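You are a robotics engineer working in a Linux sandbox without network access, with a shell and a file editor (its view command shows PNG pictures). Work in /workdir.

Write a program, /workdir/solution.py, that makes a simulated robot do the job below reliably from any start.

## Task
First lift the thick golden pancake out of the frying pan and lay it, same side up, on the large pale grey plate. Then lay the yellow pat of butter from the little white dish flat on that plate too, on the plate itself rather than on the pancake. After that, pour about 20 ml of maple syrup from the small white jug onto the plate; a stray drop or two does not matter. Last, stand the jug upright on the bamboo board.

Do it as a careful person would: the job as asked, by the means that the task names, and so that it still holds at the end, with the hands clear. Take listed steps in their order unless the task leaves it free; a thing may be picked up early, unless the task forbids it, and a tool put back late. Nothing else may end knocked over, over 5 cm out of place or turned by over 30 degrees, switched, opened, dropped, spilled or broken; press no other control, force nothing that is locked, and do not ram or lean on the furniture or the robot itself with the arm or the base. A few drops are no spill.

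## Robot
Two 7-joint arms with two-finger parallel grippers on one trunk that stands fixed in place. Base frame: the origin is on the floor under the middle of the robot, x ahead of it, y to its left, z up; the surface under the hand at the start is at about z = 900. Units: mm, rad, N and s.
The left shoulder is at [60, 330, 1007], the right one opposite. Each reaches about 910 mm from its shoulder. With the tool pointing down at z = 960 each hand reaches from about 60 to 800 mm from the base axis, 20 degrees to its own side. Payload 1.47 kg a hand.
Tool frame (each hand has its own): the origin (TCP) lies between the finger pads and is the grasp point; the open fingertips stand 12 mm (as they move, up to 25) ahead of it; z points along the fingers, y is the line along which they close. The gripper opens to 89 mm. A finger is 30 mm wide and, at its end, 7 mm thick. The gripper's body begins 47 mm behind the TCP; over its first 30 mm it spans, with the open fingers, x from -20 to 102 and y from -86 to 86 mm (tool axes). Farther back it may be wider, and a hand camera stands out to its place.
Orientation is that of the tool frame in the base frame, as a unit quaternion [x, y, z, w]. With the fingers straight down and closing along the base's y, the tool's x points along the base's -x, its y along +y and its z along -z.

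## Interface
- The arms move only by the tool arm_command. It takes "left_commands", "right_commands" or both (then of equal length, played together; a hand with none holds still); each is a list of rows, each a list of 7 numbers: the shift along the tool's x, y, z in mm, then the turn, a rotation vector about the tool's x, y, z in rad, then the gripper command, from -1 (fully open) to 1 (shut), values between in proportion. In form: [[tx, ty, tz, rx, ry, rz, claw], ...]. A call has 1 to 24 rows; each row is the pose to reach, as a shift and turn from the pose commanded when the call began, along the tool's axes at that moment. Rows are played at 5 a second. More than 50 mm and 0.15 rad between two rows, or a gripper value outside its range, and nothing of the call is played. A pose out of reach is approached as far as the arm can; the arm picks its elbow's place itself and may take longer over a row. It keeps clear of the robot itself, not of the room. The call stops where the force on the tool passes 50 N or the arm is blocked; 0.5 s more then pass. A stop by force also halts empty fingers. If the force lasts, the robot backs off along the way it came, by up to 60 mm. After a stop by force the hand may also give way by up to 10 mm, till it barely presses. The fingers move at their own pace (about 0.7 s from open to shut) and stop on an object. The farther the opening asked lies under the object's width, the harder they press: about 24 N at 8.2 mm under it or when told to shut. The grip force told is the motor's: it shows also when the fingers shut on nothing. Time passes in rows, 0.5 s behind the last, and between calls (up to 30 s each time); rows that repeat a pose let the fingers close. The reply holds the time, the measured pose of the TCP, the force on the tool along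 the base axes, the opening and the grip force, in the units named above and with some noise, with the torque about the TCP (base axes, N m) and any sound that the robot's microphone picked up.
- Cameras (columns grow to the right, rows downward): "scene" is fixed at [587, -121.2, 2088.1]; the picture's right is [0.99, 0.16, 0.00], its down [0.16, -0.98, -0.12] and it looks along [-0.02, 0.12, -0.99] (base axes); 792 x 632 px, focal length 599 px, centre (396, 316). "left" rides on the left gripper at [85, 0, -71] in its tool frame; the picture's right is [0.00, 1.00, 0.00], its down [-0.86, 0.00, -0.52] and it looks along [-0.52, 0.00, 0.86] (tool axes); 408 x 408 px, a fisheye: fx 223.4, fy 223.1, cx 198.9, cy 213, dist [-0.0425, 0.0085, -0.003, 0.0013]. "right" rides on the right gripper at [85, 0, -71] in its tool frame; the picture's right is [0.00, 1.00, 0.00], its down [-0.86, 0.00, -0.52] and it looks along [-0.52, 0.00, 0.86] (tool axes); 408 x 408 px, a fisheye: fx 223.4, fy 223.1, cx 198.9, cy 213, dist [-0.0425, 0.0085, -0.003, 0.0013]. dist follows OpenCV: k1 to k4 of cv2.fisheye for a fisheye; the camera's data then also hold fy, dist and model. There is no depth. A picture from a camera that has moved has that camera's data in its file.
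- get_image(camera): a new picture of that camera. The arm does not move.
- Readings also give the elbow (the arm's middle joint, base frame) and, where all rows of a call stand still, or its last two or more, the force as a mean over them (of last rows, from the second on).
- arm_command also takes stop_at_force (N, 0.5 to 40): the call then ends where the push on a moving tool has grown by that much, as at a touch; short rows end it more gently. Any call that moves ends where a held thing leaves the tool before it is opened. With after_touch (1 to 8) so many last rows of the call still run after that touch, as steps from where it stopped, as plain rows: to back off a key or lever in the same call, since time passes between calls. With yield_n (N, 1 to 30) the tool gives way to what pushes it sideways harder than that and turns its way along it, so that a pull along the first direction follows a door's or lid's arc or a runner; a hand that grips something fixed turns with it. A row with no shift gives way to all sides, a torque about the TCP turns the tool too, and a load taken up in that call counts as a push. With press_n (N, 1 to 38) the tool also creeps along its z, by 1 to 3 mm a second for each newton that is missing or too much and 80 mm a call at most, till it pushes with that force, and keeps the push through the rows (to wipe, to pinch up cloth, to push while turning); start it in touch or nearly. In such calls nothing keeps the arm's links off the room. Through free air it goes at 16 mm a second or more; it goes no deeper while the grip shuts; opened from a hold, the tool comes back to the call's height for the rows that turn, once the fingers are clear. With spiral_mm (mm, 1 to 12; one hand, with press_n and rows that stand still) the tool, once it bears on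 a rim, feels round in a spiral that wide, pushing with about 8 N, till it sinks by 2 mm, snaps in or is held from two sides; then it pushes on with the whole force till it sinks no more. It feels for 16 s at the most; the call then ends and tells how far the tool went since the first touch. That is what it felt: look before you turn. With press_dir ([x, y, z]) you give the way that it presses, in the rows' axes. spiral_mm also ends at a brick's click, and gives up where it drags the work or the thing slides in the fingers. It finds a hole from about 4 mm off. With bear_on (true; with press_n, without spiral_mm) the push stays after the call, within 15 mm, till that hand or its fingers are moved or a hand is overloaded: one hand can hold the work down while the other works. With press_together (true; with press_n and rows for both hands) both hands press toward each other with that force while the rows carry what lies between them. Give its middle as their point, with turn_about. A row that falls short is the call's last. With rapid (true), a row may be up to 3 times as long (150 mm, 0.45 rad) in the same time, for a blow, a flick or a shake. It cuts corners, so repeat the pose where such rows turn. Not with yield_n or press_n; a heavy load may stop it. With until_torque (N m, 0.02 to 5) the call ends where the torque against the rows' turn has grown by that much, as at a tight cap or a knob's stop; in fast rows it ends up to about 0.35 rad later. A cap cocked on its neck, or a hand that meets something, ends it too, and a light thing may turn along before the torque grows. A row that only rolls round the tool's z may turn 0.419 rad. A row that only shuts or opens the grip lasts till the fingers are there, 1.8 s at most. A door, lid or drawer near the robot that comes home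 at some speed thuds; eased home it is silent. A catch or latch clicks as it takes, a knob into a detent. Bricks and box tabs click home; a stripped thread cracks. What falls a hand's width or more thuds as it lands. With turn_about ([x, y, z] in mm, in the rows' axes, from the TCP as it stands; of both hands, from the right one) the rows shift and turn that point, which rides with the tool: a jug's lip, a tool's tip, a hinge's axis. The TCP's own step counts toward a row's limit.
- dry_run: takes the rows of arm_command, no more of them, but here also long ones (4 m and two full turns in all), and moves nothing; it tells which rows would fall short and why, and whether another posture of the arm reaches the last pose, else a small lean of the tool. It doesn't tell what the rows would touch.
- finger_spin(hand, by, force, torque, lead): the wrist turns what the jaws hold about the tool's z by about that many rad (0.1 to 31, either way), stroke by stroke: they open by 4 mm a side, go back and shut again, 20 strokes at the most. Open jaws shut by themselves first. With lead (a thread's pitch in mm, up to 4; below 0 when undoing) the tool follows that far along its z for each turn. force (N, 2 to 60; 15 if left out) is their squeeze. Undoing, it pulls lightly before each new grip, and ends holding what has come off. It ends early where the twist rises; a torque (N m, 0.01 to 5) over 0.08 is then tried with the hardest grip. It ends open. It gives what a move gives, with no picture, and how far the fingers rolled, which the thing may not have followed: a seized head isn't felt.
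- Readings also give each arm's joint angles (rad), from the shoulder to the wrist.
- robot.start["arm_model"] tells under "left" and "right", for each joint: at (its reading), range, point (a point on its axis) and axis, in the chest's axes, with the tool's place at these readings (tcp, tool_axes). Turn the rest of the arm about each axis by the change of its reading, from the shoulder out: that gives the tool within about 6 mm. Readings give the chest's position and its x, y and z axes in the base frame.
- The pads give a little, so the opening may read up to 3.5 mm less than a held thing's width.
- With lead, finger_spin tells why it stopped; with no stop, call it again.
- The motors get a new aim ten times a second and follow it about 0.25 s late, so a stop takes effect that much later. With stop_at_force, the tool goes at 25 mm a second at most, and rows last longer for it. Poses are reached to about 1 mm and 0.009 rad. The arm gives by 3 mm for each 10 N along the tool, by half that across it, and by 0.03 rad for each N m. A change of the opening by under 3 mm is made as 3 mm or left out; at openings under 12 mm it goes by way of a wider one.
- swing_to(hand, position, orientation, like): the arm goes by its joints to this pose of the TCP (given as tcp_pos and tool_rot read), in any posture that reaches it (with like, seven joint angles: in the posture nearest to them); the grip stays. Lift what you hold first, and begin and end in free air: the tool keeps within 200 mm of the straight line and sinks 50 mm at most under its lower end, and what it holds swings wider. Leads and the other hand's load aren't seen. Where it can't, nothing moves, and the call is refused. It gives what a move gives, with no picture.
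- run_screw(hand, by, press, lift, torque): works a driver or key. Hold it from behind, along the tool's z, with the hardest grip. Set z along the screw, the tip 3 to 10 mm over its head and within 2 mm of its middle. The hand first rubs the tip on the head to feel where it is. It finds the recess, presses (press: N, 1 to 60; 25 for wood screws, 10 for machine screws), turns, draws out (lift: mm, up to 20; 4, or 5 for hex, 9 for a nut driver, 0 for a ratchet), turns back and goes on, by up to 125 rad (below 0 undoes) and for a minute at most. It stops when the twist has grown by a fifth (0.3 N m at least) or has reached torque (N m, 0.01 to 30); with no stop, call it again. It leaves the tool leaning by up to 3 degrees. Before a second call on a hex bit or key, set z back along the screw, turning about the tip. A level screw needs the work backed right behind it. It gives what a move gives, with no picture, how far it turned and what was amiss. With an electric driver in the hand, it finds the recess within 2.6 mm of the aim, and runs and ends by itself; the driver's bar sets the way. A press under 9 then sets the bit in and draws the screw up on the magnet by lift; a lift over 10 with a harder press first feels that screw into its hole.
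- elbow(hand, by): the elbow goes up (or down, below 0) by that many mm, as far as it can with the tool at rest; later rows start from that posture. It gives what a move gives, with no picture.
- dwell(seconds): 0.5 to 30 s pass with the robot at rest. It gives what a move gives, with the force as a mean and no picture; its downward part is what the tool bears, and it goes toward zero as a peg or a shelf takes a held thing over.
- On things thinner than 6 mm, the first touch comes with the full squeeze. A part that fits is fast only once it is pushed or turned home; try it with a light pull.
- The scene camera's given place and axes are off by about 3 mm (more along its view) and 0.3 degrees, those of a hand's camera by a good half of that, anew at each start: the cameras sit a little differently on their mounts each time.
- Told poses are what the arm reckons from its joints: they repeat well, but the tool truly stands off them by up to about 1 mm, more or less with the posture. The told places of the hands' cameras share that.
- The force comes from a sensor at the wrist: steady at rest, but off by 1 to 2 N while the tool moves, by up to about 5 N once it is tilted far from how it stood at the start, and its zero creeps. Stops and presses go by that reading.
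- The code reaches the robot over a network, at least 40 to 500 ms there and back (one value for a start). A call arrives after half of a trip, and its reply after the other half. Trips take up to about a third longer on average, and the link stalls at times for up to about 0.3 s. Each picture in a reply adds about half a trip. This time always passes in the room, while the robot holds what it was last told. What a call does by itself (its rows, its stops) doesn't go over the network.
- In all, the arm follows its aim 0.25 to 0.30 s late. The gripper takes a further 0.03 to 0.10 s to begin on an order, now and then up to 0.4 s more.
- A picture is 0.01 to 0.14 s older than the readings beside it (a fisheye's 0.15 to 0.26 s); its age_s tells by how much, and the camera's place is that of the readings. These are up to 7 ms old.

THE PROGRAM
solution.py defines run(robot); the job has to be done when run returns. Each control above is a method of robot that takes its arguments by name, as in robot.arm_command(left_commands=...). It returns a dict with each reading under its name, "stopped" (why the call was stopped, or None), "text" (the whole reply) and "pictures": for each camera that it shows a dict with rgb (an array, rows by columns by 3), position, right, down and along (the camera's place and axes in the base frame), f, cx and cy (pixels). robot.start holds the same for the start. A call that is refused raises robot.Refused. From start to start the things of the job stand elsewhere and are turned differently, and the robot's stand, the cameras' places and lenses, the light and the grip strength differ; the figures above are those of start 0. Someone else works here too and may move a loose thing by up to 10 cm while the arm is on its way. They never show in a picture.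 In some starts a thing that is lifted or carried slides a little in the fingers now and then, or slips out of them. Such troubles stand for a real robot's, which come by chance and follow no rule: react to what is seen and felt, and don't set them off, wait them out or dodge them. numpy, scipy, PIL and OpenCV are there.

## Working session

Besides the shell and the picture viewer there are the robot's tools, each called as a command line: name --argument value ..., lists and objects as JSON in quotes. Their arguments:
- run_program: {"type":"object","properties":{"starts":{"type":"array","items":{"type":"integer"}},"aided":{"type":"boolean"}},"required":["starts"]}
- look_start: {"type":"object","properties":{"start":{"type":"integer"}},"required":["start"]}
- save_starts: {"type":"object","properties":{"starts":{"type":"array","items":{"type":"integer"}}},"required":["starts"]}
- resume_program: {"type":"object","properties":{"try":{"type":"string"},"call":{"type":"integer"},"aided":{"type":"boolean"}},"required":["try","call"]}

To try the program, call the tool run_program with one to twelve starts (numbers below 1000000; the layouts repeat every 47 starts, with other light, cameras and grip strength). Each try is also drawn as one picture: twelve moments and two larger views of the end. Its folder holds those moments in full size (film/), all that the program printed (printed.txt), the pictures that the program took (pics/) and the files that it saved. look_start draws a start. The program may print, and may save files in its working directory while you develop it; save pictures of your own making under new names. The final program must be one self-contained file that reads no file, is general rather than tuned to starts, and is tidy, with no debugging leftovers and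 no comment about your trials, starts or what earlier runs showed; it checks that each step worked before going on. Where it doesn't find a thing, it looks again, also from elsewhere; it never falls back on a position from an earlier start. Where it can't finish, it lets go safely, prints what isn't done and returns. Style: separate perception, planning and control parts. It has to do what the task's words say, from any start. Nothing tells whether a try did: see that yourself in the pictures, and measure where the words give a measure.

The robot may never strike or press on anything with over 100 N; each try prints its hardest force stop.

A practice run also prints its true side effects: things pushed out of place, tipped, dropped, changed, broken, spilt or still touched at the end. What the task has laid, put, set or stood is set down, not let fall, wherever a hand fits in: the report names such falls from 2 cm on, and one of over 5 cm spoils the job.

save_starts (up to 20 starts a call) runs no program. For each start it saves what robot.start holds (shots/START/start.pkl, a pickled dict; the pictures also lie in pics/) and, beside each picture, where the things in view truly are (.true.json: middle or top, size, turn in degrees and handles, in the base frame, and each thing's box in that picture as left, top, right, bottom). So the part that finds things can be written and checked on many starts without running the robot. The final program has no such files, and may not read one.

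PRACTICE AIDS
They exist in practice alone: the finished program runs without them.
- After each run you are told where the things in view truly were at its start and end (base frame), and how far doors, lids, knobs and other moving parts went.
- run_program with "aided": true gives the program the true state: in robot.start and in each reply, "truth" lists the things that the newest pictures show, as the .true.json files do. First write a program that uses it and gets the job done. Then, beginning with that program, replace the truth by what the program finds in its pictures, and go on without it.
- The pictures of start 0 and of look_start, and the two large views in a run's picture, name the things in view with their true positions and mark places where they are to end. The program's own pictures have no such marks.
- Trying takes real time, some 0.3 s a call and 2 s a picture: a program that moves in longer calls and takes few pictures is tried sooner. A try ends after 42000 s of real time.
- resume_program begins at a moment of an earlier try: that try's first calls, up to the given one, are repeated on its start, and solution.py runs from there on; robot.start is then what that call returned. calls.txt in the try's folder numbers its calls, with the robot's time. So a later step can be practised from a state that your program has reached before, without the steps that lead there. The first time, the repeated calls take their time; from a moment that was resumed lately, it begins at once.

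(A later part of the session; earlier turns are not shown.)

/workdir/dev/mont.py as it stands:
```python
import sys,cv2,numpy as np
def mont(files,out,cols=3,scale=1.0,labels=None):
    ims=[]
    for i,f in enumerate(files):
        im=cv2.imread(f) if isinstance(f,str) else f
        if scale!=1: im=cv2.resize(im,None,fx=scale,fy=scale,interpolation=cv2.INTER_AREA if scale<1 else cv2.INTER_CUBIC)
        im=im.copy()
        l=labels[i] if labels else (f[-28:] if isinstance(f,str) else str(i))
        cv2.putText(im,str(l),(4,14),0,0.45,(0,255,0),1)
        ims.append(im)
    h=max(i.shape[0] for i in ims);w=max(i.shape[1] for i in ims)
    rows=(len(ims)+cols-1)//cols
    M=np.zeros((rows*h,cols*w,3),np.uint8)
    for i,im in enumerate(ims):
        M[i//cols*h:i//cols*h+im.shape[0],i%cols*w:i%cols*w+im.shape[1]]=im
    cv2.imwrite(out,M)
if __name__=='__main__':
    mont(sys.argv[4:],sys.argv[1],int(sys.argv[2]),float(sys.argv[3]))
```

run_program --starts '[49287,721762,756059,513220,126888,180256,740815,888334,413734,60201,868170,496804]'

```text
start 49287: the program ran to its end; ended at 193 s after 116 calls; force stops 0; side effects: none; picture: runs/065_start49287/film.png
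truly, at the start (base frame, mm): golden pancake middle [749.0, 359.0, 960.0]; serving plate middle [347.0, 128.0, 912.0], turned -93.0 degrees; butter pat middle [370.0, 350.0, 914.0]; syrup jug middle [419.0, -296.0, 940.0], turned -118.0 degrees; bamboo board top [662.0, -160.0, 918.0], turned -90.0 degrees; butter dish middle [370.0, 350.0, 910.0], turned -90.0 degrees; bamboo board middle [662.0, -160.0, 909.0], turned -90.0 degrees; front right knob middle [577.0, 365.0, 916.0], turned to 0.0 degrees (shut 0.0, open 160.0); oven temperature dial middle [237.0, 315.0, 806.0], turned to 0.0 degrees (shut 0.0, open 260.0); fork middle [650.0, -202.0, 929.0], turned -2.0 degrees; top kitchen unit drawer middle [497.0, -92.0, 778.0], slid to 0.0 (shut 0.0, open 475.0)
truly, at the end (base frame, mm): golden pancake middle [391.0, 143.0, 922.0]; serving plate middle [347.0, 128.0, 912.0], turned -93.0 degrees; butter pat middle [307.0, 170.0, 912.0]; syrup jug middle [633.0, -131.0, 958.0], turned -160.0 degrees; bamboo board top [662.0, -160.0, 918.0], turned -90.0 degrees; butter dish middle [370.0, 350.0, 910.0], turned -90.0 degrees; back left knob middle [577.0, 525.0, 916.0], turned to 0.0 degrees (shut 0.0, open 160.0); small dark pancake middle [592.0, -528.0, 929.0]; back right knob middle [577.0, 445.0, 916.0], turned to 0.0 degrees (shut 0.0, open 160.0); front left knob middle [577.0, 605.0, 916.0], turned to 0.0 degrees (shut 0.0, open 160.0); front right knob middle [577.0, 365.0, 916.0], turned to 0.0 degrees (shut 0.0, open 160.0); cooling rack middle [650.0, -525.0, 908.0], turned -88.0 degrees
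truly, parts that move: front right knob turns from 0 (shut) to 160 (open) degrees: 0 at the start, 0 to 0 on the way, 0 at the end; oven temperature dial turns from 0 (shut) to 260 (open) degrees: 0 at the start, 0 to 0 on the way, 0 at the end; top kitchen unit drawer slides from 0 (shut) to 475 (open) mm: 0 at the start, 0 to 0 on the way, 0 at the end; back left knob turns from 0 (shut) to 160 (open) degrees: 0 at the start, 0 to 0 on the way, 0 at the end; back right knob turns from 0 (shut) to 160 (open) degrees: 0 at the start, 0 to 0 on the way, 0 at the end; front left knob turns from 0 (shut) to 160 (open) degrees: 0 at the start, 0 to 0 on the way, 0 at the end; oven mode dial turns from 0 (shut) to 270 (open) degrees: 0 at the start, 0 to 0 on the way, 0 at the end
Poured about 19 ml of syrup.
All done.

start 721762: the program ran to its end; ended at 179 s after 116 calls; force stops 0; side effects: none; picture: runs/065_start721762/film.png
truly, at the start (base frame, mm): golden pancake middle [749.0, 409.0, 960.0]; serving plate middle [350.0, 143.0, 912.0], turned -172.0 degrees; butter pat middle [370.0, 400.0, 914.0]; syrup jug middle [340.0, -168.0, 940.0], turned -120.0 degrees; bamboo board top [662.0, -110.0, 918.0], turned -90.0 degrees; butter dish middle [370.0, 400.0, 910.0], turned -90.0 degrees
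truly, at the end (base frame, mm): golden pancake middle [393.0, 161.0, 922.0]; serving plate middle [350.0, 143.0, 912.0], turned -172.0 degrees; butter pat middle [306.0, 180.0, 912.0]; syrup jug middle [642.0, -79.0, 958.0], turned -164.0 degrees; bamboo board top [662.0, -110.0, 918.0], turned -90.0 degrees; butter dish middle [370.0, 400.0, 910.0], turned -90.0 degrees; back right knob middle [577.0, 495.0, 916.0], turned to 0.0 degrees (shut 0.0, open 160.0); small dark pancake middle [592.0, -478.0, 929.0]; back left knob middle [577.0, 575.0, 916.0], turned to 0.0 degrees (shut 0.0, open 160.0); front right knob middle [577.0, 415.0, 916.0], turned to 0.0 degrees (shut 0.0, open 160.0); front left knob middle [577.0, 655.0, 916.0], turned to 0.0 degrees (shut 0.0, open 160.0)
truly, parts that move: back right knob turns from 0 (shut) to 160 (open) degrees: 0 at the start, 0 to 0 on the way, 0 at the end; back left knob turns from 0 (shut) to 160 (open) degrees: 0 at the start, 0 to 0 on the way, 0 at the end; front right knob turns from 0 (shut) to 160 (open) degrees: 0 at the start, 0 to 0 on the way, 0 at the end; oven temperature dial turns from 0 (shut) to 260 (open) degrees: 0 at the start, 0 to 0 on the way, 0 at the end; front left knob turns from 0 (shut) to 160 (open) degrees: 0 at the start, 0 to 0 on the way, 0 at the end; oven mode dial turns from 0 (shut) to 270 (open) degrees: 0 at the start, 0 to 0 on the way, 0 at the end; top kitchen unit drawer slides from 0 (shut) to 475 (open) mm: 0 at the start, 0 to 0 on the way, 0 at the end; second kitchen unit drawer slides from 0 (shut) to 475 (open) mm: 0 at the start, 0 to 0 on the way, 0 at the end
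Poured about 21 ml of syrup.
All done.

start 756059: the program ran to its end; ended at 189 s after 122 calls; force stops 0; side effects: none; picture: runs/065_start756059/film.png
truly, at the start (base frame, mm): golden pancake middle [749.0, 359.0, 960.0]; serving plate middle [358.0, 144.0, 912.0], turned 78.0 degrees; butter pat middle [370.0, 350.0, 914.0]; syrup jug middle [300.0, -183.0, 940.0], turned -145.0 degrees; bamboo board top [662.0, -160.0, 918.0], turned -90.0 degrees; butter dish middle [370.0, 350.0, 910.0], turned -90.0 degrees; oven temperature dial middle [237.0, 315.0, 806.0], turned to 0.0 degrees (shut 0.0, open 260.0); front right knob middle [577.0, 365.0, 916.0], turned to 0.0 degrees (shut 0.0, open 160.0)
truly, at the end (base frame, mm): golden pancake middle [402.0, 159.0, 922.0]; serving plate middle [358.0, 144.0, 912.0], turned 78.0 degrees; butter pat middle [321.0, 184.0, 912.0]; syrup jug middle [643.0, -131.0, 958.0], turned -162.0 degrees; bamboo board top [662.0, -160.0, 918.0], turned -90.0 degrees; butter dish middle [370.0, 350.0, 910.0], turned -90.0 degrees; back left knob middle [577.0, 525.0, 916.0], turned to 0.0 degrees (shut 0.0, open 160.0); small dark pancake middle [592.0, -528.0, 929.0]; back right knob middle [577.0, 445.0, 916.0], turned to 0.0 degrees (shut 0.0, open 160.0); front left knob middle [577.0, 605.0, 916.0], turned to 0.0 degrees (shut 0.0, open 160.0); front right knob middle [577.0, 365.0, 916.0], turned to 0.0 degrees (shut 0.0, open 160.0)
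truly, parts that move: oven temperature dial turns from 0 (shut) to 260 (open) degrees: 0 at the start, 0 to 0 on the way, 0 at the end; front right knob turns from 0 (shut) to 160 (open) degrees: 0 at the start, 0 to 0 on the way, 0 at the end; back left knob turns from 0 (shut) to 160 (open) degrees: 0 at the start, 0 to 0 on the way, 0 at the end; back right knob turns from 0 (shut) to 160 (open) degrees: 0 at the start, 0 to 0 on the way, 0 at the end; front left knob turns from 0 (shut) to 160 (open) degrees: 0 at the start, 0 to 0 on the way, 0 at the end; oven mode dial turns from 0 (shut) to 270 (open) degrees: 0 at the start, 0 to 0 on the way, 0 at the end; top kitchen unit drawer slides from 0 (shut) to 475 (open) mm: 0 at the start, 0 to 0 on the way, 0 at the end; second kitchen unit drawer slides from 0 (shut) to 475 (open) mm: 0 at the start, 0 to 0 on the way, 0 at the end
Poured about 20 ml of syrup.
All done.

start 513220: the program ran to its end; ended at 220 s after 121 calls; force stops 0; side effects: none; picture: runs/065_start513220/film.png
truly, at the start (base frame, mm): golden pancake middle [799.0, 309.0, 960.0]; serving plate middle [440.0, 100.0, 912.0], turned -90.0 degrees; butter pat middle [420.0, 300.0, 914.0]; syrup jug middle [385.0, -125.0, 940.0], turned -24.0 degrees; bamboo board top [712.0, -210.0, 918.0], turned -90.0 degrees; butter dish middle [420.0, 300.0, 910.0], turned -90.0 degrees; oven temperature dial middle [287.0, 265.0, 806.0], turned to 0.0 degrees (shut 0.0, open 260.0)
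truly, at the end (base frame, mm): golden pancake middle [482.0, 114.0, 922.0]; serving plate middle [440.0, 100.0, 912.0], turned -90.0 degrees; butter pat middle [406.0, 141.0, 912.0]; syrup jug middle [690.0, -181.0, 958.0], turned -166.0 degrees; bamboo board top [712.0, -210.0, 918.0], turned -90.0 degrees; butter dish middle [420.0, 300.0, 910.0], turned -90.0 degrees; back left knob middle [627.0, 475.0, 916.0], turned to 0.0 degrees (shut 0.0, open 160.0); front left knob middle [627.0, 555.0, 916.0], turned to 0.0 degrees (shut 0.0, open 160.0); small dark pancake middle [642.0, -578.0, 929.0]; back right knob middle [627.0, 395.0, 916.0], turned to 0.0 degrees (shut 0.0, open 160.0)
truly, parts that move: oven temperature dial turns from 0 (shut) to 260 (open) degrees: 0 at the start, 0 to 0 on the way, 0 at the end; oven mode dial turns from 0 (shut) to 270 (open) degrees: 0 at the start, 0 to 0 on the way, 0 at the end; back left knob turns from 0 (shut) to 160 (open) degrees: 0 at the start, 0 to 0 on the way, 0 at the end; front left knob turns from 0 (shut) to 160 (open) degrees: 0 at the start, 0 to 0 on the way, 0 at the end; back right knob turns from 0 (shut) to 160 (open) degrees: 0 at the start, 0 to 0 on the way, 0 at the end; front right knob turns from 0 (shut) to 160 (open) degrees: 0 at the start, 0 to 0 on the way, 0 at the end; top kitchen unit drawer slides from 0 (shut) to 475 (open) mm: 0 at the start, 0 to 0 on the way, 0 at the end; second kitchen unit drawer slides from 0 (shut) to 475 (open) mm: 0 at the start, 0 to 0 on the way, 0 at the end
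Poured about 20 ml of syrup.
All done.

start 126888: the program ran to its end; ended at 197 s after 117 calls; force stops 0; side effects: none; picture: runs/065_start126888/film.png
truly, at the start (base frame, mm): golden pancake middle [799.0, 309.0, 960.0]; serving plate middle [410.0, 88.0, 912.0], turned -87.0 degrees; butter pat middle [420.0, 300.0, 914.0]; syrup jug middle [376.0, -160.0, 940.0], turned 17.0 degrees; bamboo board top [712.0, -210.0, 918.0], turned -90.0 degrees; butter dish middle [420.0, 300.0, 910.0], turned -90.0 degrees; oven temperature dial middle [287.0, 265.0, 806.0], turned to 0.0 degrees (shut 0.0, open 260.0); front right knob middle [627.0, 315.0, 916.0], turned to 0.0 degrees (shut 0.0, open 160.0)
truly, at the end (base frame, mm): golden pancake middle [452.0, 105.0, 922.0]; serving plate middle [410.0, 88.0, 912.0], turned -87.0 degrees; butter pat middle [368.0, 128.0, 912.0]; syrup jug middle [689.0, -181.0, 958.0], turned -165.0 degrees; bamboo board top [712.0, -210.0, 918.0], turned -90.0 degrees; butter dish middle [420.0, 300.0, 910.0], turned -90.0 degrees; oven mode dial middle [287.0, 605.0, 806.0], turned to 0.0 degrees (shut 0.0, open 270.0); back left knob middle [627.0, 475.0, 916.0], turned to 0.0 degrees (shut 0.0, open 160.0); front left knob middle [627.0, 555.0, 916.0], turned to 0.0 degrees (shut 0.0, open 160.0); small dark pancake middle [642.0, -578.0, 929.0]; back right knob middle [627.0, 395.0, 916.0], turned to 0.0 degrees (shut 0.0, open 160.0)
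truly, parts that move: oven temperature dial turns from 0 (shut) to 260 (open) degrees: 0 at the start, 0 to 0 on the way, 0 at the end; front right knob turns from 0 (shut) to 160 (open) degrees: 0 at the start, 0 to 0 on the way, 0 at the end; oven mode dial turns from 0 (shut) to 270 (open) degrees: 0 at the start, 0 to 0 on the way, 0 at the end; back left knob turns from 0 (shut) to 160 (open) degrees: 0 at the start, 0 to 0 on the way, 0 at the end; front left knob turns from 0 (shut) to 160 (open) degrees: 0 at the start, 0 to 0 on the way, 0 at the end; back right knob turns from 0 (shut) to 160 (open) degrees: 0 at the start, 0 to 0 on the way, 0 at the end; top kitchen unit drawer slides from 0 (shut) to 475 (open) mm: 0 at the start, 0 to 0 on the way, 0 at the end
Poured about 21 ml of syrup.
All done.

start 180256: the program ran to its end; ended at 231 s after 125 calls; force stops 0; side effects: none; picture: runs/065_start180256/film.png
truly, at the start (base frame, mm): golden pancake middle [849.0, 359.0, 960.0]; serving plate middle [481.0, 95.0, 912.0], turned 91.0 degrees; butter pat middle [470.0, 350.0, 914.0]; syrup jug middle [531.0, -207.0, 940.0], turned -165.0 degrees; bamboo board top [762.0, -160.0, 918.0], turned -90.0 degrees; butter dish middle [470.0, 350.0, 910.0], turned -90.0 degrees
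truly, at the end (base frame, mm): golden pancake middle [523.0, 111.0, 923.0]; serving plate middle [481.0, 95.0, 912.0], turned 91.0 degrees; butter pat middle [437.0, 134.0, 912.0]; syrup jug middle [722.0, -128.0, 958.0], turned -164.0 degrees; bamboo board top [762.0, -160.0, 918.0], turned -90.0 degrees; butter dish middle [470.0, 350.0, 910.0], turned -90.0 degrees; oven temperature dial middle [337.0, 315.0, 806.0], turned to 0.0 degrees (shut 0.0, open 260.0)
truly, parts that move: oven mode dial turns from 0 (shut) to 270 (open) degrees: 0 at the start, 0 to 0 on the way, 0 at the end; oven temperature dial turns from 0 (shut) to 260 (open) degrees: 0 at the start, 0 to 0 on the way, 0 at the end; front right knob turns from 0 (shut) to 160 (open) degrees: 0 at the start, 0 to 0 on the way, 0 at the end; top kitchen unit drawer slides from 0 (shut) to 475 (open) mm: 0 at the start, 0 to 0 on the way, 0 at the end; back right knob turns from 0 (shut) to 160 (open) degrees: 0 at the start, 0 to 0 on the way, 0 at the end; back left knob turns from 0 (shut) to 160 (open) degrees: 0 at the start, 0 to 0 on the way, 0 at the end; front left knob turns from 0 (shut) to 160 (open) degrees: 0 at the start, 0 to 0 on the way, 0 at the end; second kitchen unit drawer slides from 0 (shut) to 475 (open) mm: 0 at the start, 0 to 0 on the way, 0 at the end
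Poured about 21 ml of syrup.
All done.

start 740815: the program ran to its end; ended at 217 s after 122 calls; force stops 0; side effects: none; picture: runs/065_start740815/film.png
truly, at the start (base frame, mm): golden pancake middle [799.0, 359.0, 960.0]; serving plate middle [440.0, 150.0, 912.0], turned -90.0 degrees; butter pat middle [420.0, 350.0, 914.0]; syrup jug middle [420.0, -37.0, 940.0], turned -50.0 degrees; bamboo board top [712.0, -160.0, 918.0], turned -90.0 degrees; butter dish middle [420.0, 350.0, 910.0], turned -90.0 degrees
truly, at the end (base frame, mm): golden pancake middle [483.0, 166.0, 922.0]; serving plate middle [440.0, 150.0, 912.0], turned -90.0 degrees; butter pat middle [398.0, 191.0, 912.0]; syrup jug middle [685.0, -129.0, 958.0], turned -162.0 degrees; bamboo board top [712.0, -160.0, 918.0], turned -90.0 degrees; butter dish middle [420.0, 350.0, 910.0], turned -90.0 degrees; back left knob middle [627.0, 525.0, 916.0], turned to 0.0 degrees (shut 0.0, open 160.0); oven temperature dial middle [287.0, 315.0, 806.0], turned to 0.0 degrees (shut 0.0, open 260.0); back right knob middle [627.0, 445.0, 916.0], turned to 0.0 degrees (shut 0.0, open 160.0); small dark pancake middle [642.0, -528.0, 929.0]; front left knob middle [627.0, 605.0, 916.0], turned to 0.0 degrees (shut 0.0, open 160.0)
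truly, parts that move: oven mode dial turns from 0 (shut) to 270 (open) degrees: 0 at the start, 0 to 0 on the way, 0 at the end; back left knob turns from 0 (shut) to 160 (open) degrees: 0 at the start, 0 to 0 on the way, 0 at the end; oven temperature dial turns from 0 (shut) to 260 (open) degrees: 0 at the start, 0 to 0 on the way, 0 at the end; back right knob turns from 0 (shut) to 160 (open) degrees: 0 at the start, 0 to 0 on the way, 0 at the end; front left knob turns from 0 (shut) to 160 (open) degrees: 0 at the start, 0 to 0 on the way, 0 at the end; front right knob turns from 0 (shut) to 160 (open) degrees: 0 at the start, 0 to 0 on the way, 0 at the end; top kitchen unit drawer slides from 0 (shut) to 475 (open) mm: 0 at the start, 0 to 0 on the way, 0 at the end; second kitchen unit drawer slides from 0 (shut) to 475 (open) mm: 0 at the start, 0 to 0 on the way, 0 at the end
Poured about 19 ml of syrup.
All done.

start 888334: the program ran to its end; ended at 168 s after 113 calls; force stops 0; side effects: none; picture: runs/065_start888334/film.png
truly, at the start (base frame, mm): golden pancake middle [749.0, 309.0, 960.0]; serving plate middle [382.0, 68.0, 912.0], turned 0.0 degrees; butter pat middle [370.0, 300.0, 914.0]; syrup jug middle [362.0, -241.0, 940.0], turned -32.0 degrees; bamboo board top [662.0, -210.0, 918.0], turned -90.0 degrees; butter dish middle [370.0, 300.0, 910.0], turned -90.0 degrees; bamboo board middle [662.0, -210.0, 909.0], turned -90.0 degrees; fork middle [650.0, -252.0, 929.0], turned -2.0 degrees; front right knob middle [577.0, 315.0, 916.0], turned to 0.0 degrees (shut 0.0, open 160.0); top kitchen unit drawer middle [497.0, -142.0, 778.0], slid to 0.0 (shut 0.0, open 475.0); spoon middle [650.0, -295.0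, 927.0], turned 1.0 degrees
truly, at the end (base frame, mm): golden pancake middle [425.0, 80.0, 922.0]; serving plate middle [382.0, 68.0, 912.0], turned 0.0 degrees; butter pat middle [345.0, 112.0, 912.0]; syrup jug middle [645.0, -173.0, 958.0], turned -165.0 degrees; bamboo board top [662.0, -210.0, 918.0], turned -90.0 degrees; butter dish middle [370.0, 300.0, 910.0], turned -90.0 degrees; back left knob middle [577.0, 475.0, 916.0], turned to 0.0 degrees (shut 0.0, open 160.0); front left knob middle [577.0, 555.0, 916.0], turned to 0.0 degrees (shut 0.0, open 160.0); small dark pancake middle [592.0, -578.0, 929.0]; back right knob middle [577.0, 395.0, 916.0], turned to 0.0 degrees (shut 0.0, open 160.0); oven mode dial middle [237.0, 605.0, 806.0], turned to 0.0 degrees (shut 0.0, open 270.0); front right knob middle [577.0, 315.0, 916.0], turned to 0.0 degrees (shut 0.0, open 160.0)
truly, parts that move: front right knob turns from 0 (shut) to 160 (open) degrees: 0 at the start, 0 to 0 on the way, 0 at the end; top kitchen unit drawer slides from 0 (shut) to 475 (open) mm: 0 at the start, 0 to 0 on the way, 0 at the end; back left knob turns from 0 (shut) to 160 (open) degrees: 0 at the start, 0 to 0 on the way, 0 at the end; front left knob turns from 0 (shut) to 160 (open) degrees: 0 at the start, 0 to 0 on the way, 0 at the end; back right knob turns from 0 (shut) to 160 (open) degrees: 0 at the start, 0 to 0 on the way, 0 at the end; oven mode dial turns from 0 (shut) to 270 (open) degrees: 0 at the start, 0 to 0 on the way, 0 at the end; oven temperature dial turns from 0 (shut) to 260 (open) degrees: 0 at the start, 0 to 0 on the way, 0 at the end
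Poured about 20 ml of syrup.
All done.

start 413734: the program ran to its end; ended at 174 s after 116 calls; force stops 0; side effects: none; picture: runs/065_start413734/film.png
truly, at the start (base frame, mm): golden pancake middle [749.0, 409.0, 960.0]; serving plate middle [390.0, 200.0, 912.0], turned -90.0 degrees; butter pat middle [370.0, 400.0, 914.0]; syrup jug middle [364.0, -13.0, 940.0], turned -52.0 degrees; bamboo board top [662.0, -110.0, 918.0], turned -90.0 degrees; butter dish middle [370.0, 400.0, 910.0], turned -90.0 degrees
truly, at the end (base frame, mm): golden pancake middle [434.0, 216.0, 923.0]; serving plate middle [390.0, 200.0, 912.0], turned -90.0 degrees; butter pat middle [351.0, 243.0, 912.0]; syrup jug middle [637.0, -80.0, 958.0], turned -155.0 degrees; bamboo board top [662.0, -110.0, 918.0], turned -90.0 degrees; butter dish middle [370.0, 400.0, 910.0], turned -90.0 degrees; back right knob middle [577.0, 495.0, 916.0], turned to 0.0 degrees (shut 0.0, open 160.0); small dark pancake middle [592.0, -478.0, 929.0]; back left knob middle [577.0, 575.0, 916.0], turned to 0.0 degrees (shut 0.0, open 160.0); front right knob middle [577.0, 415.0, 916.0], turned to 0.0 degrees (shut 0.0, open 160.0); front left knob middle [577.0, 655.0, 916.0], turned to 0.0 degrees (shut 0.0, open 160.0)
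truly, parts that move: back right knob turns from 0 (shut) to 160 (open) degrees: 0 at the start, 0 to 0 on the way, 0 at the end; back left knob turns from 0 (shut) to 160 (open) degrees: 0 at the start, 0 to 0 on the way, 0 at the end; front right knob turns from 0 (shut) to 160 (open) degrees: 0 at the start, 0 to 0 on the way, 0 at the end; oven temperature dial turns from 0 (shut) to 260 (open) degrees: 0 at the start, 0 to 0 on the way, 0 at the end; front left knob turns from 0 (shut) to 160 (open) degrees: 0 at the start, 0 to 0 on the way, 0 at the end; oven mode dial turns from 0 (shut) to 270 (open) degrees: 0 at the start, 0 to 0 on the way, 0 at the end; top kitchen unit drawer slides from 0 (shut) to 475 (open) mm: 0 at the start, 0 to 0 on the way, 0 at the end; second kitchen unit drawer slides from 0 (shut) to 475 (open) mm: 0 at the start, 0 to 0 on the way, 0 at the end
Poured about 20 ml of syrup.
All done.

start 60201: the program ran to its end; ended at 201 s after 127 calls; force stops 0; side effects: none; picture: runs/065_start60201/film.png
truly, at the start (base frame, mm): golden pancake middle [749.0, 409.0, 960.0]; serving plate middle [354.0, 159.0, 912.0], turned 90.0 degrees; butter pat middle [370.0, 400.0, 914.0]; syrup jug middle [365.0, -92.0, 940.0], turned 26.0 degrees; bamboo board top [662.0, -110.0, 918.0], turned -90.0 degrees; bamboo board middle [662.0, -110.0, 909.0], turned -90.0 degrees; fork middle [650.0, -152.0, 929.0], turned -2.0 degrees; butter dish middle [370.0, 400.0, 910.0], turned -90.0 degrees; spoon middle [650.0, -195.0, 927.0], turned 1.0 degrees; top kitchen unit drawer middle [497.0, -42.0, 778.0], slid to 0.0 (shut 0.0, open 475.0)
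truly, at the end (base frame, mm): golden pancake middle [397.0, 177.0, 922.0]; serving plate middle [354.0, 159.0, 912.0], turned 90.0 degrees; butter pat middle [312.0, 196.0, 912.0]; syrup jug middle [650.0, -83.0, 958.0], turned -151.0 degrees; bamboo board top [662.0, -110.0, 918.0], turned -90.0 degrees; butter dish middle [370.0, 400.0, 910.0], turned -90.0 degrees; back right knob middle [577.0, 495.0, 916.0], turned to 0.0 degrees (shut 0.0, open 160.0); small dark pancake middle [592.0, -478.0, 929.0]; back left knob middle [577.0, 575.0, 916.0], turned to 0.0 degrees (shut 0.0, open 160.0); front right knob middle [577.0, 415.0, 916.0], turned to 0.0 degrees (shut 0.0, open 160.0)
truly, parts that move: top kitchen unit drawer slides from 0 (shut) to 475 (open) mm: 0 at the start, 0 to 0 on the way, 0 at the end; back right knob turns from 0 (shut) to 160 (open) degrees: 0 at the start, 0 to 0 on the way, 0 at the end; back left knob turns from 0 (shut) to 160 (open) degrees: 0 at the start, 0 to 0 on the way, 0 at the end; front right knob turns from 0 (shut) to 160 (open) degrees: 0 at the start, 0 to 0 on the way, 0 at the end; oven temperature dial turns from 0 (shut) to 260 (open) degrees: 0 at the start, 0 to 0 on the way, 0 at the end; front left knob turns from 0 (shut) to 160 (open) degrees: 0 at the start, 0 to 0 on the way, 0 at the end; oven mode dial turns from 0 (shut) to 270 (open) degrees: 0 at the start, 0 to 0 on the way, 0 at the end
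Poured about 20 ml of syrup.
All done.

start 868170: the program ran to its end; ended at 180 s after 118 calls; force stops 0; side effects: none; picture: runs/065_start868170/film.png
truly, at the start (base frame, mm): golden pancake middle [749.0, 309.0, 960.0]; serving plate middle [364.0, 82.0, 912.0], turned -2.0 degrees; butter pat middle [370.0, 300.0, 914.0]; syrup jug middle [403.0, -332.0, 940.0], turned -10.0 degrees; bamboo board top [662.0, -210.0, 918.0], turned -90.0 degrees; butter dish middle [370.0, 300.0, 910.0], turned -90.0 degrees; bamboo board middle [662.0, -210.0, 909.0], turned -90.0 degrees; fork middle [650.0, -252.0, 929.0], turned -2.0 degrees; front right knob middle [577.0, 315.0, 916.0], turned to 0.0 degrees (shut 0.0, open 160.0); top kitchen unit drawer middle [497.0, -142.0, 778.0], slid to 0.0 (shut 0.0, open 475.0)
truly, at the end (base frame, mm): golden pancake middle [409.0, 99.0, 923.0]; serving plate middle [364.0, 82.0, 912.0], turned -2.0 degrees; butter pat middle [323.0, 124.0, 912.0]; syrup jug middle [654.0, -174.0, 958.0], turned -161.0 degrees; bamboo board top [662.0, -210.0, 918.0], turned -90.0 degrees; butter dish middle [370.0, 300.0, 910.0], turned -90.0 degrees; back left knob middle [577.0, 475.0, 916.0], turned to 0.0 degrees (shut 0.0, open 160.0); front left knob middle [577.0, 555.0, 916.0], turned to 0.0 degrees (shut 0.0, open 160.0); small dark pancake middle [592.0, -578.0, 929.0]; back right knob middle [577.0, 395.0, 916.0], turned to 0.0 degrees (shut 0.0, open 160.0); oven mode dial middle [237.0, 605.0, 806.0], turned to 0.0 degrees (shut 0.0, open 270.0); front right knob middle [577.0, 315.0, 916.0], turned to 0.0 degrees (shut 0.0, open 160.0)
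truly, parts that move: front right knob turns from 0 (shut) to 160 (open) degrees: 0 at the start, 0 to 0 on the way, 0 at the end; top kitchen unit drawer slides from 0 (shut) to 475 (open) mm: 0 at the start, 0 to 0 on the way, 0 at the end; back left knob turns from 0 (shut) to 160 (open) degrees: 0 at the start, 0 to 0 on the way, 0 at the end; front left knob turns from 0 (shut) to 160 (open) degrees: 0 at the start, 0 to 0 on the way, 0 at the end; back right knob turns from 0 (shut) to 160 (open) degrees: 0 at the start, 0 to 0 on the way, 0 at the end; oven mode dial turns from 0 (shut) to 270 (open) degrees: 0 at the start, 0 to 0 on the way, 0 at the end; oven temperature dial turns from 0 (shut) to 260 (open) degrees: 0 at the start, 0 to 0 on the way, 0 at the end
Poured about 20 ml of syrup.
All done.

start 496804: the program ran to its end; ended at 209 s after 122 calls; force stops 0; side effects: none; picture: runs/065_start496804/film.png
truly, at the start (base frame, mm): golden pancake middle [799.0, 359.0, 960.0]; serving plate middle [440.0, 150.0, 912.0], turned -90.0 degrees; butter pat middle [420.0, 350.0, 914.0]; syrup jug middle [405.0, -261.0, 940.0], turned 20.0 degrees; bamboo board top [712.0, -160.0, 918.0], turned -90.0 degrees; butter dish middle [420.0, 350.0, 910.0], turned -90.0 degrees; oven temperature dial middle [287.0, 315.0, 806.0], turned to 0.0 degrees (shut 0.0, open 260.0)
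truly, at the end (base frame, mm): golden pancake middle [482.0, 166.0, 922.0]; serving plate middle [440.0, 150.0, 912.0], turned -90.0 degrees; butter pat middle [394.0, 192.0, 912.0]; syrup jug middle [685.0, -128.0, 958.0], turned -171.0 degrees; bamboo board top [712.0, -160.0, 918.0], turned -90.0 degrees; butter dish middle [420.0, 350.0, 910.0], turned -90.0 degrees; oven mode dial middle [287.0, 655.0, 806.0], turned to 0.0 degrees (shut 0.0, open 270.0); back left knob middle [627.0, 525.0, 916.0], turned to 0.0 degrees (shut 0.0, open 160.0); oven temperature dial middle [287.0, 315.0, 806.0], turned to 0.0 degrees (shut 0.0, open 260.0); back right knob middle [627.0, 445.0, 916.0], turned to 0.0 degrees (shut 0.0, open 160.0); small dark pancake middle [642.0, -528.0, 929.0]; front left knob middle [627.0, 605.0, 916.0], turned to 0.0 degrees (shut 0.0, open 160.0)
truly, parts that move: oven temperature dial turns from 0 (shut) to 260 (open) degrees: 0 at the start, 0 to 0 on the way, 0 at the end; oven mode dial turns from 0 (shut) to 270 (open) degrees: 0 at the start, 0 to 0 on the way, 0 at the end; back left knob turns from 0 (shut) to 160 (open) degrees: 0 at the start, 0 to 0 on the way, 0 at the end; back right knob turns from 0 (shut) to 160 (open) degrees: 0 at the start, 0 to 0 on the way, 0 at the end; front left knob turns from 0 (shut) to 160 (open) degrees: 0 at the start, 0 to 0 on the way, 0 at the end; front right knob turns from 0 (shut) to 160 (open) degrees: 0 at the start, 0 to 0 on the way, 0 at the end; top kitchen unit drawer slides from 0 (shut) to 475 (open) mm: 0 at the start, 0 to 0 on the way, 0 at the end; second kitchen unit drawer slides from 0 (shut) to 475 (open) mm: 0 at the start, 0 to 0 on the way, 0 at the end
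Poured about 20 ml of syrup.
All done.
```

```bash
cd /workdir; python3 - <<'EOF'
import cv2,glob,sys
sys.path.insert(0,'dev')
from mont import mont
ds=sorted(glob.glob('runs/065_*'))
ims=[cv2.imread(sorted(glob.glob(d+'/film/*'))[-1])[:,70:570] for d in ds]
mont(ims,'/tmp/end065.png',4,1.0,[d[14:] for d in ds])
EOF
cmp solution.py runs/065_start496804/solution.py && cmp solution.py runs/063_start652984/solution.py && echo "solution.py is the file that was tried"
```

```text
solution.py is the file that was tried
```

View /tmp/end065.png

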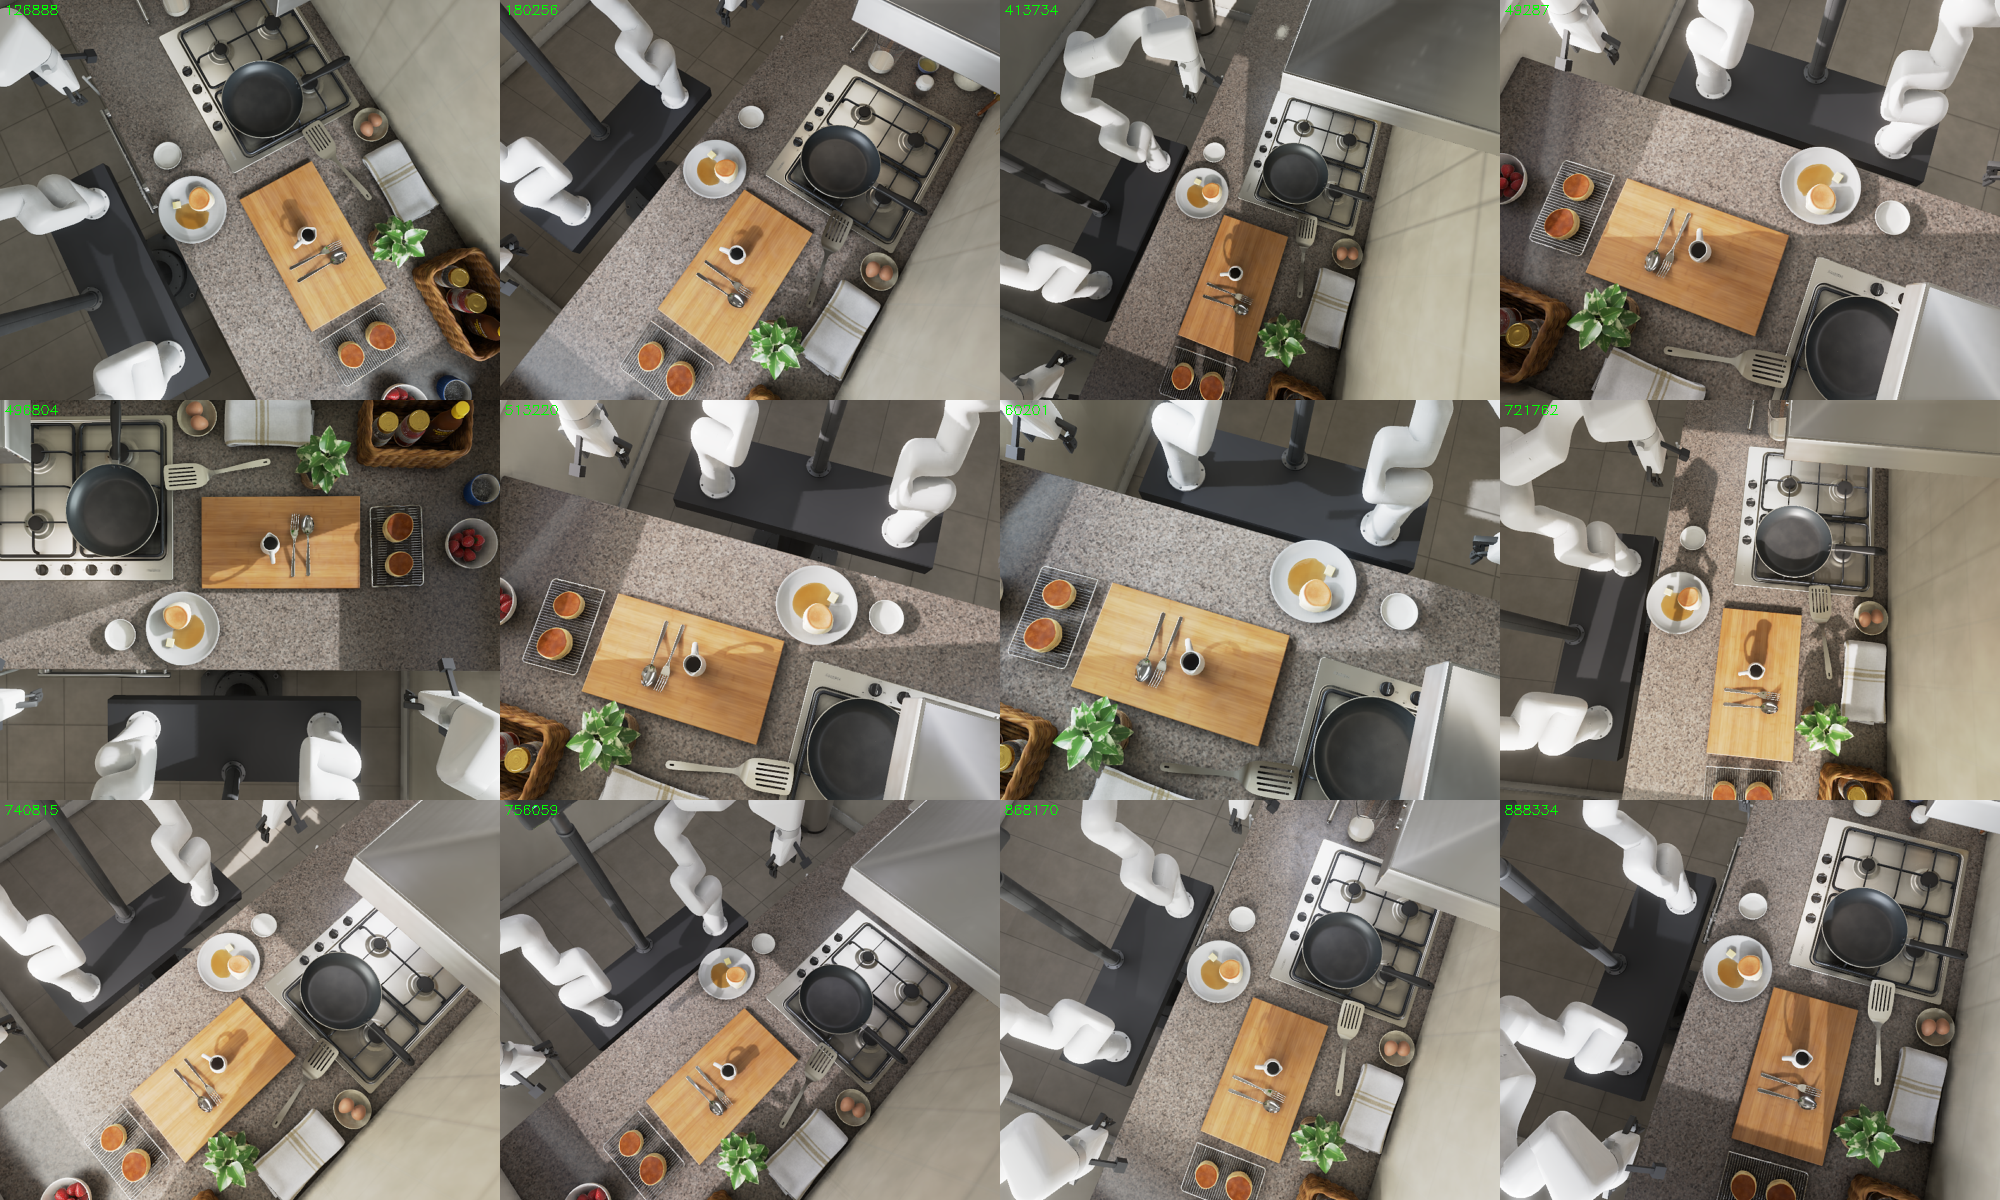

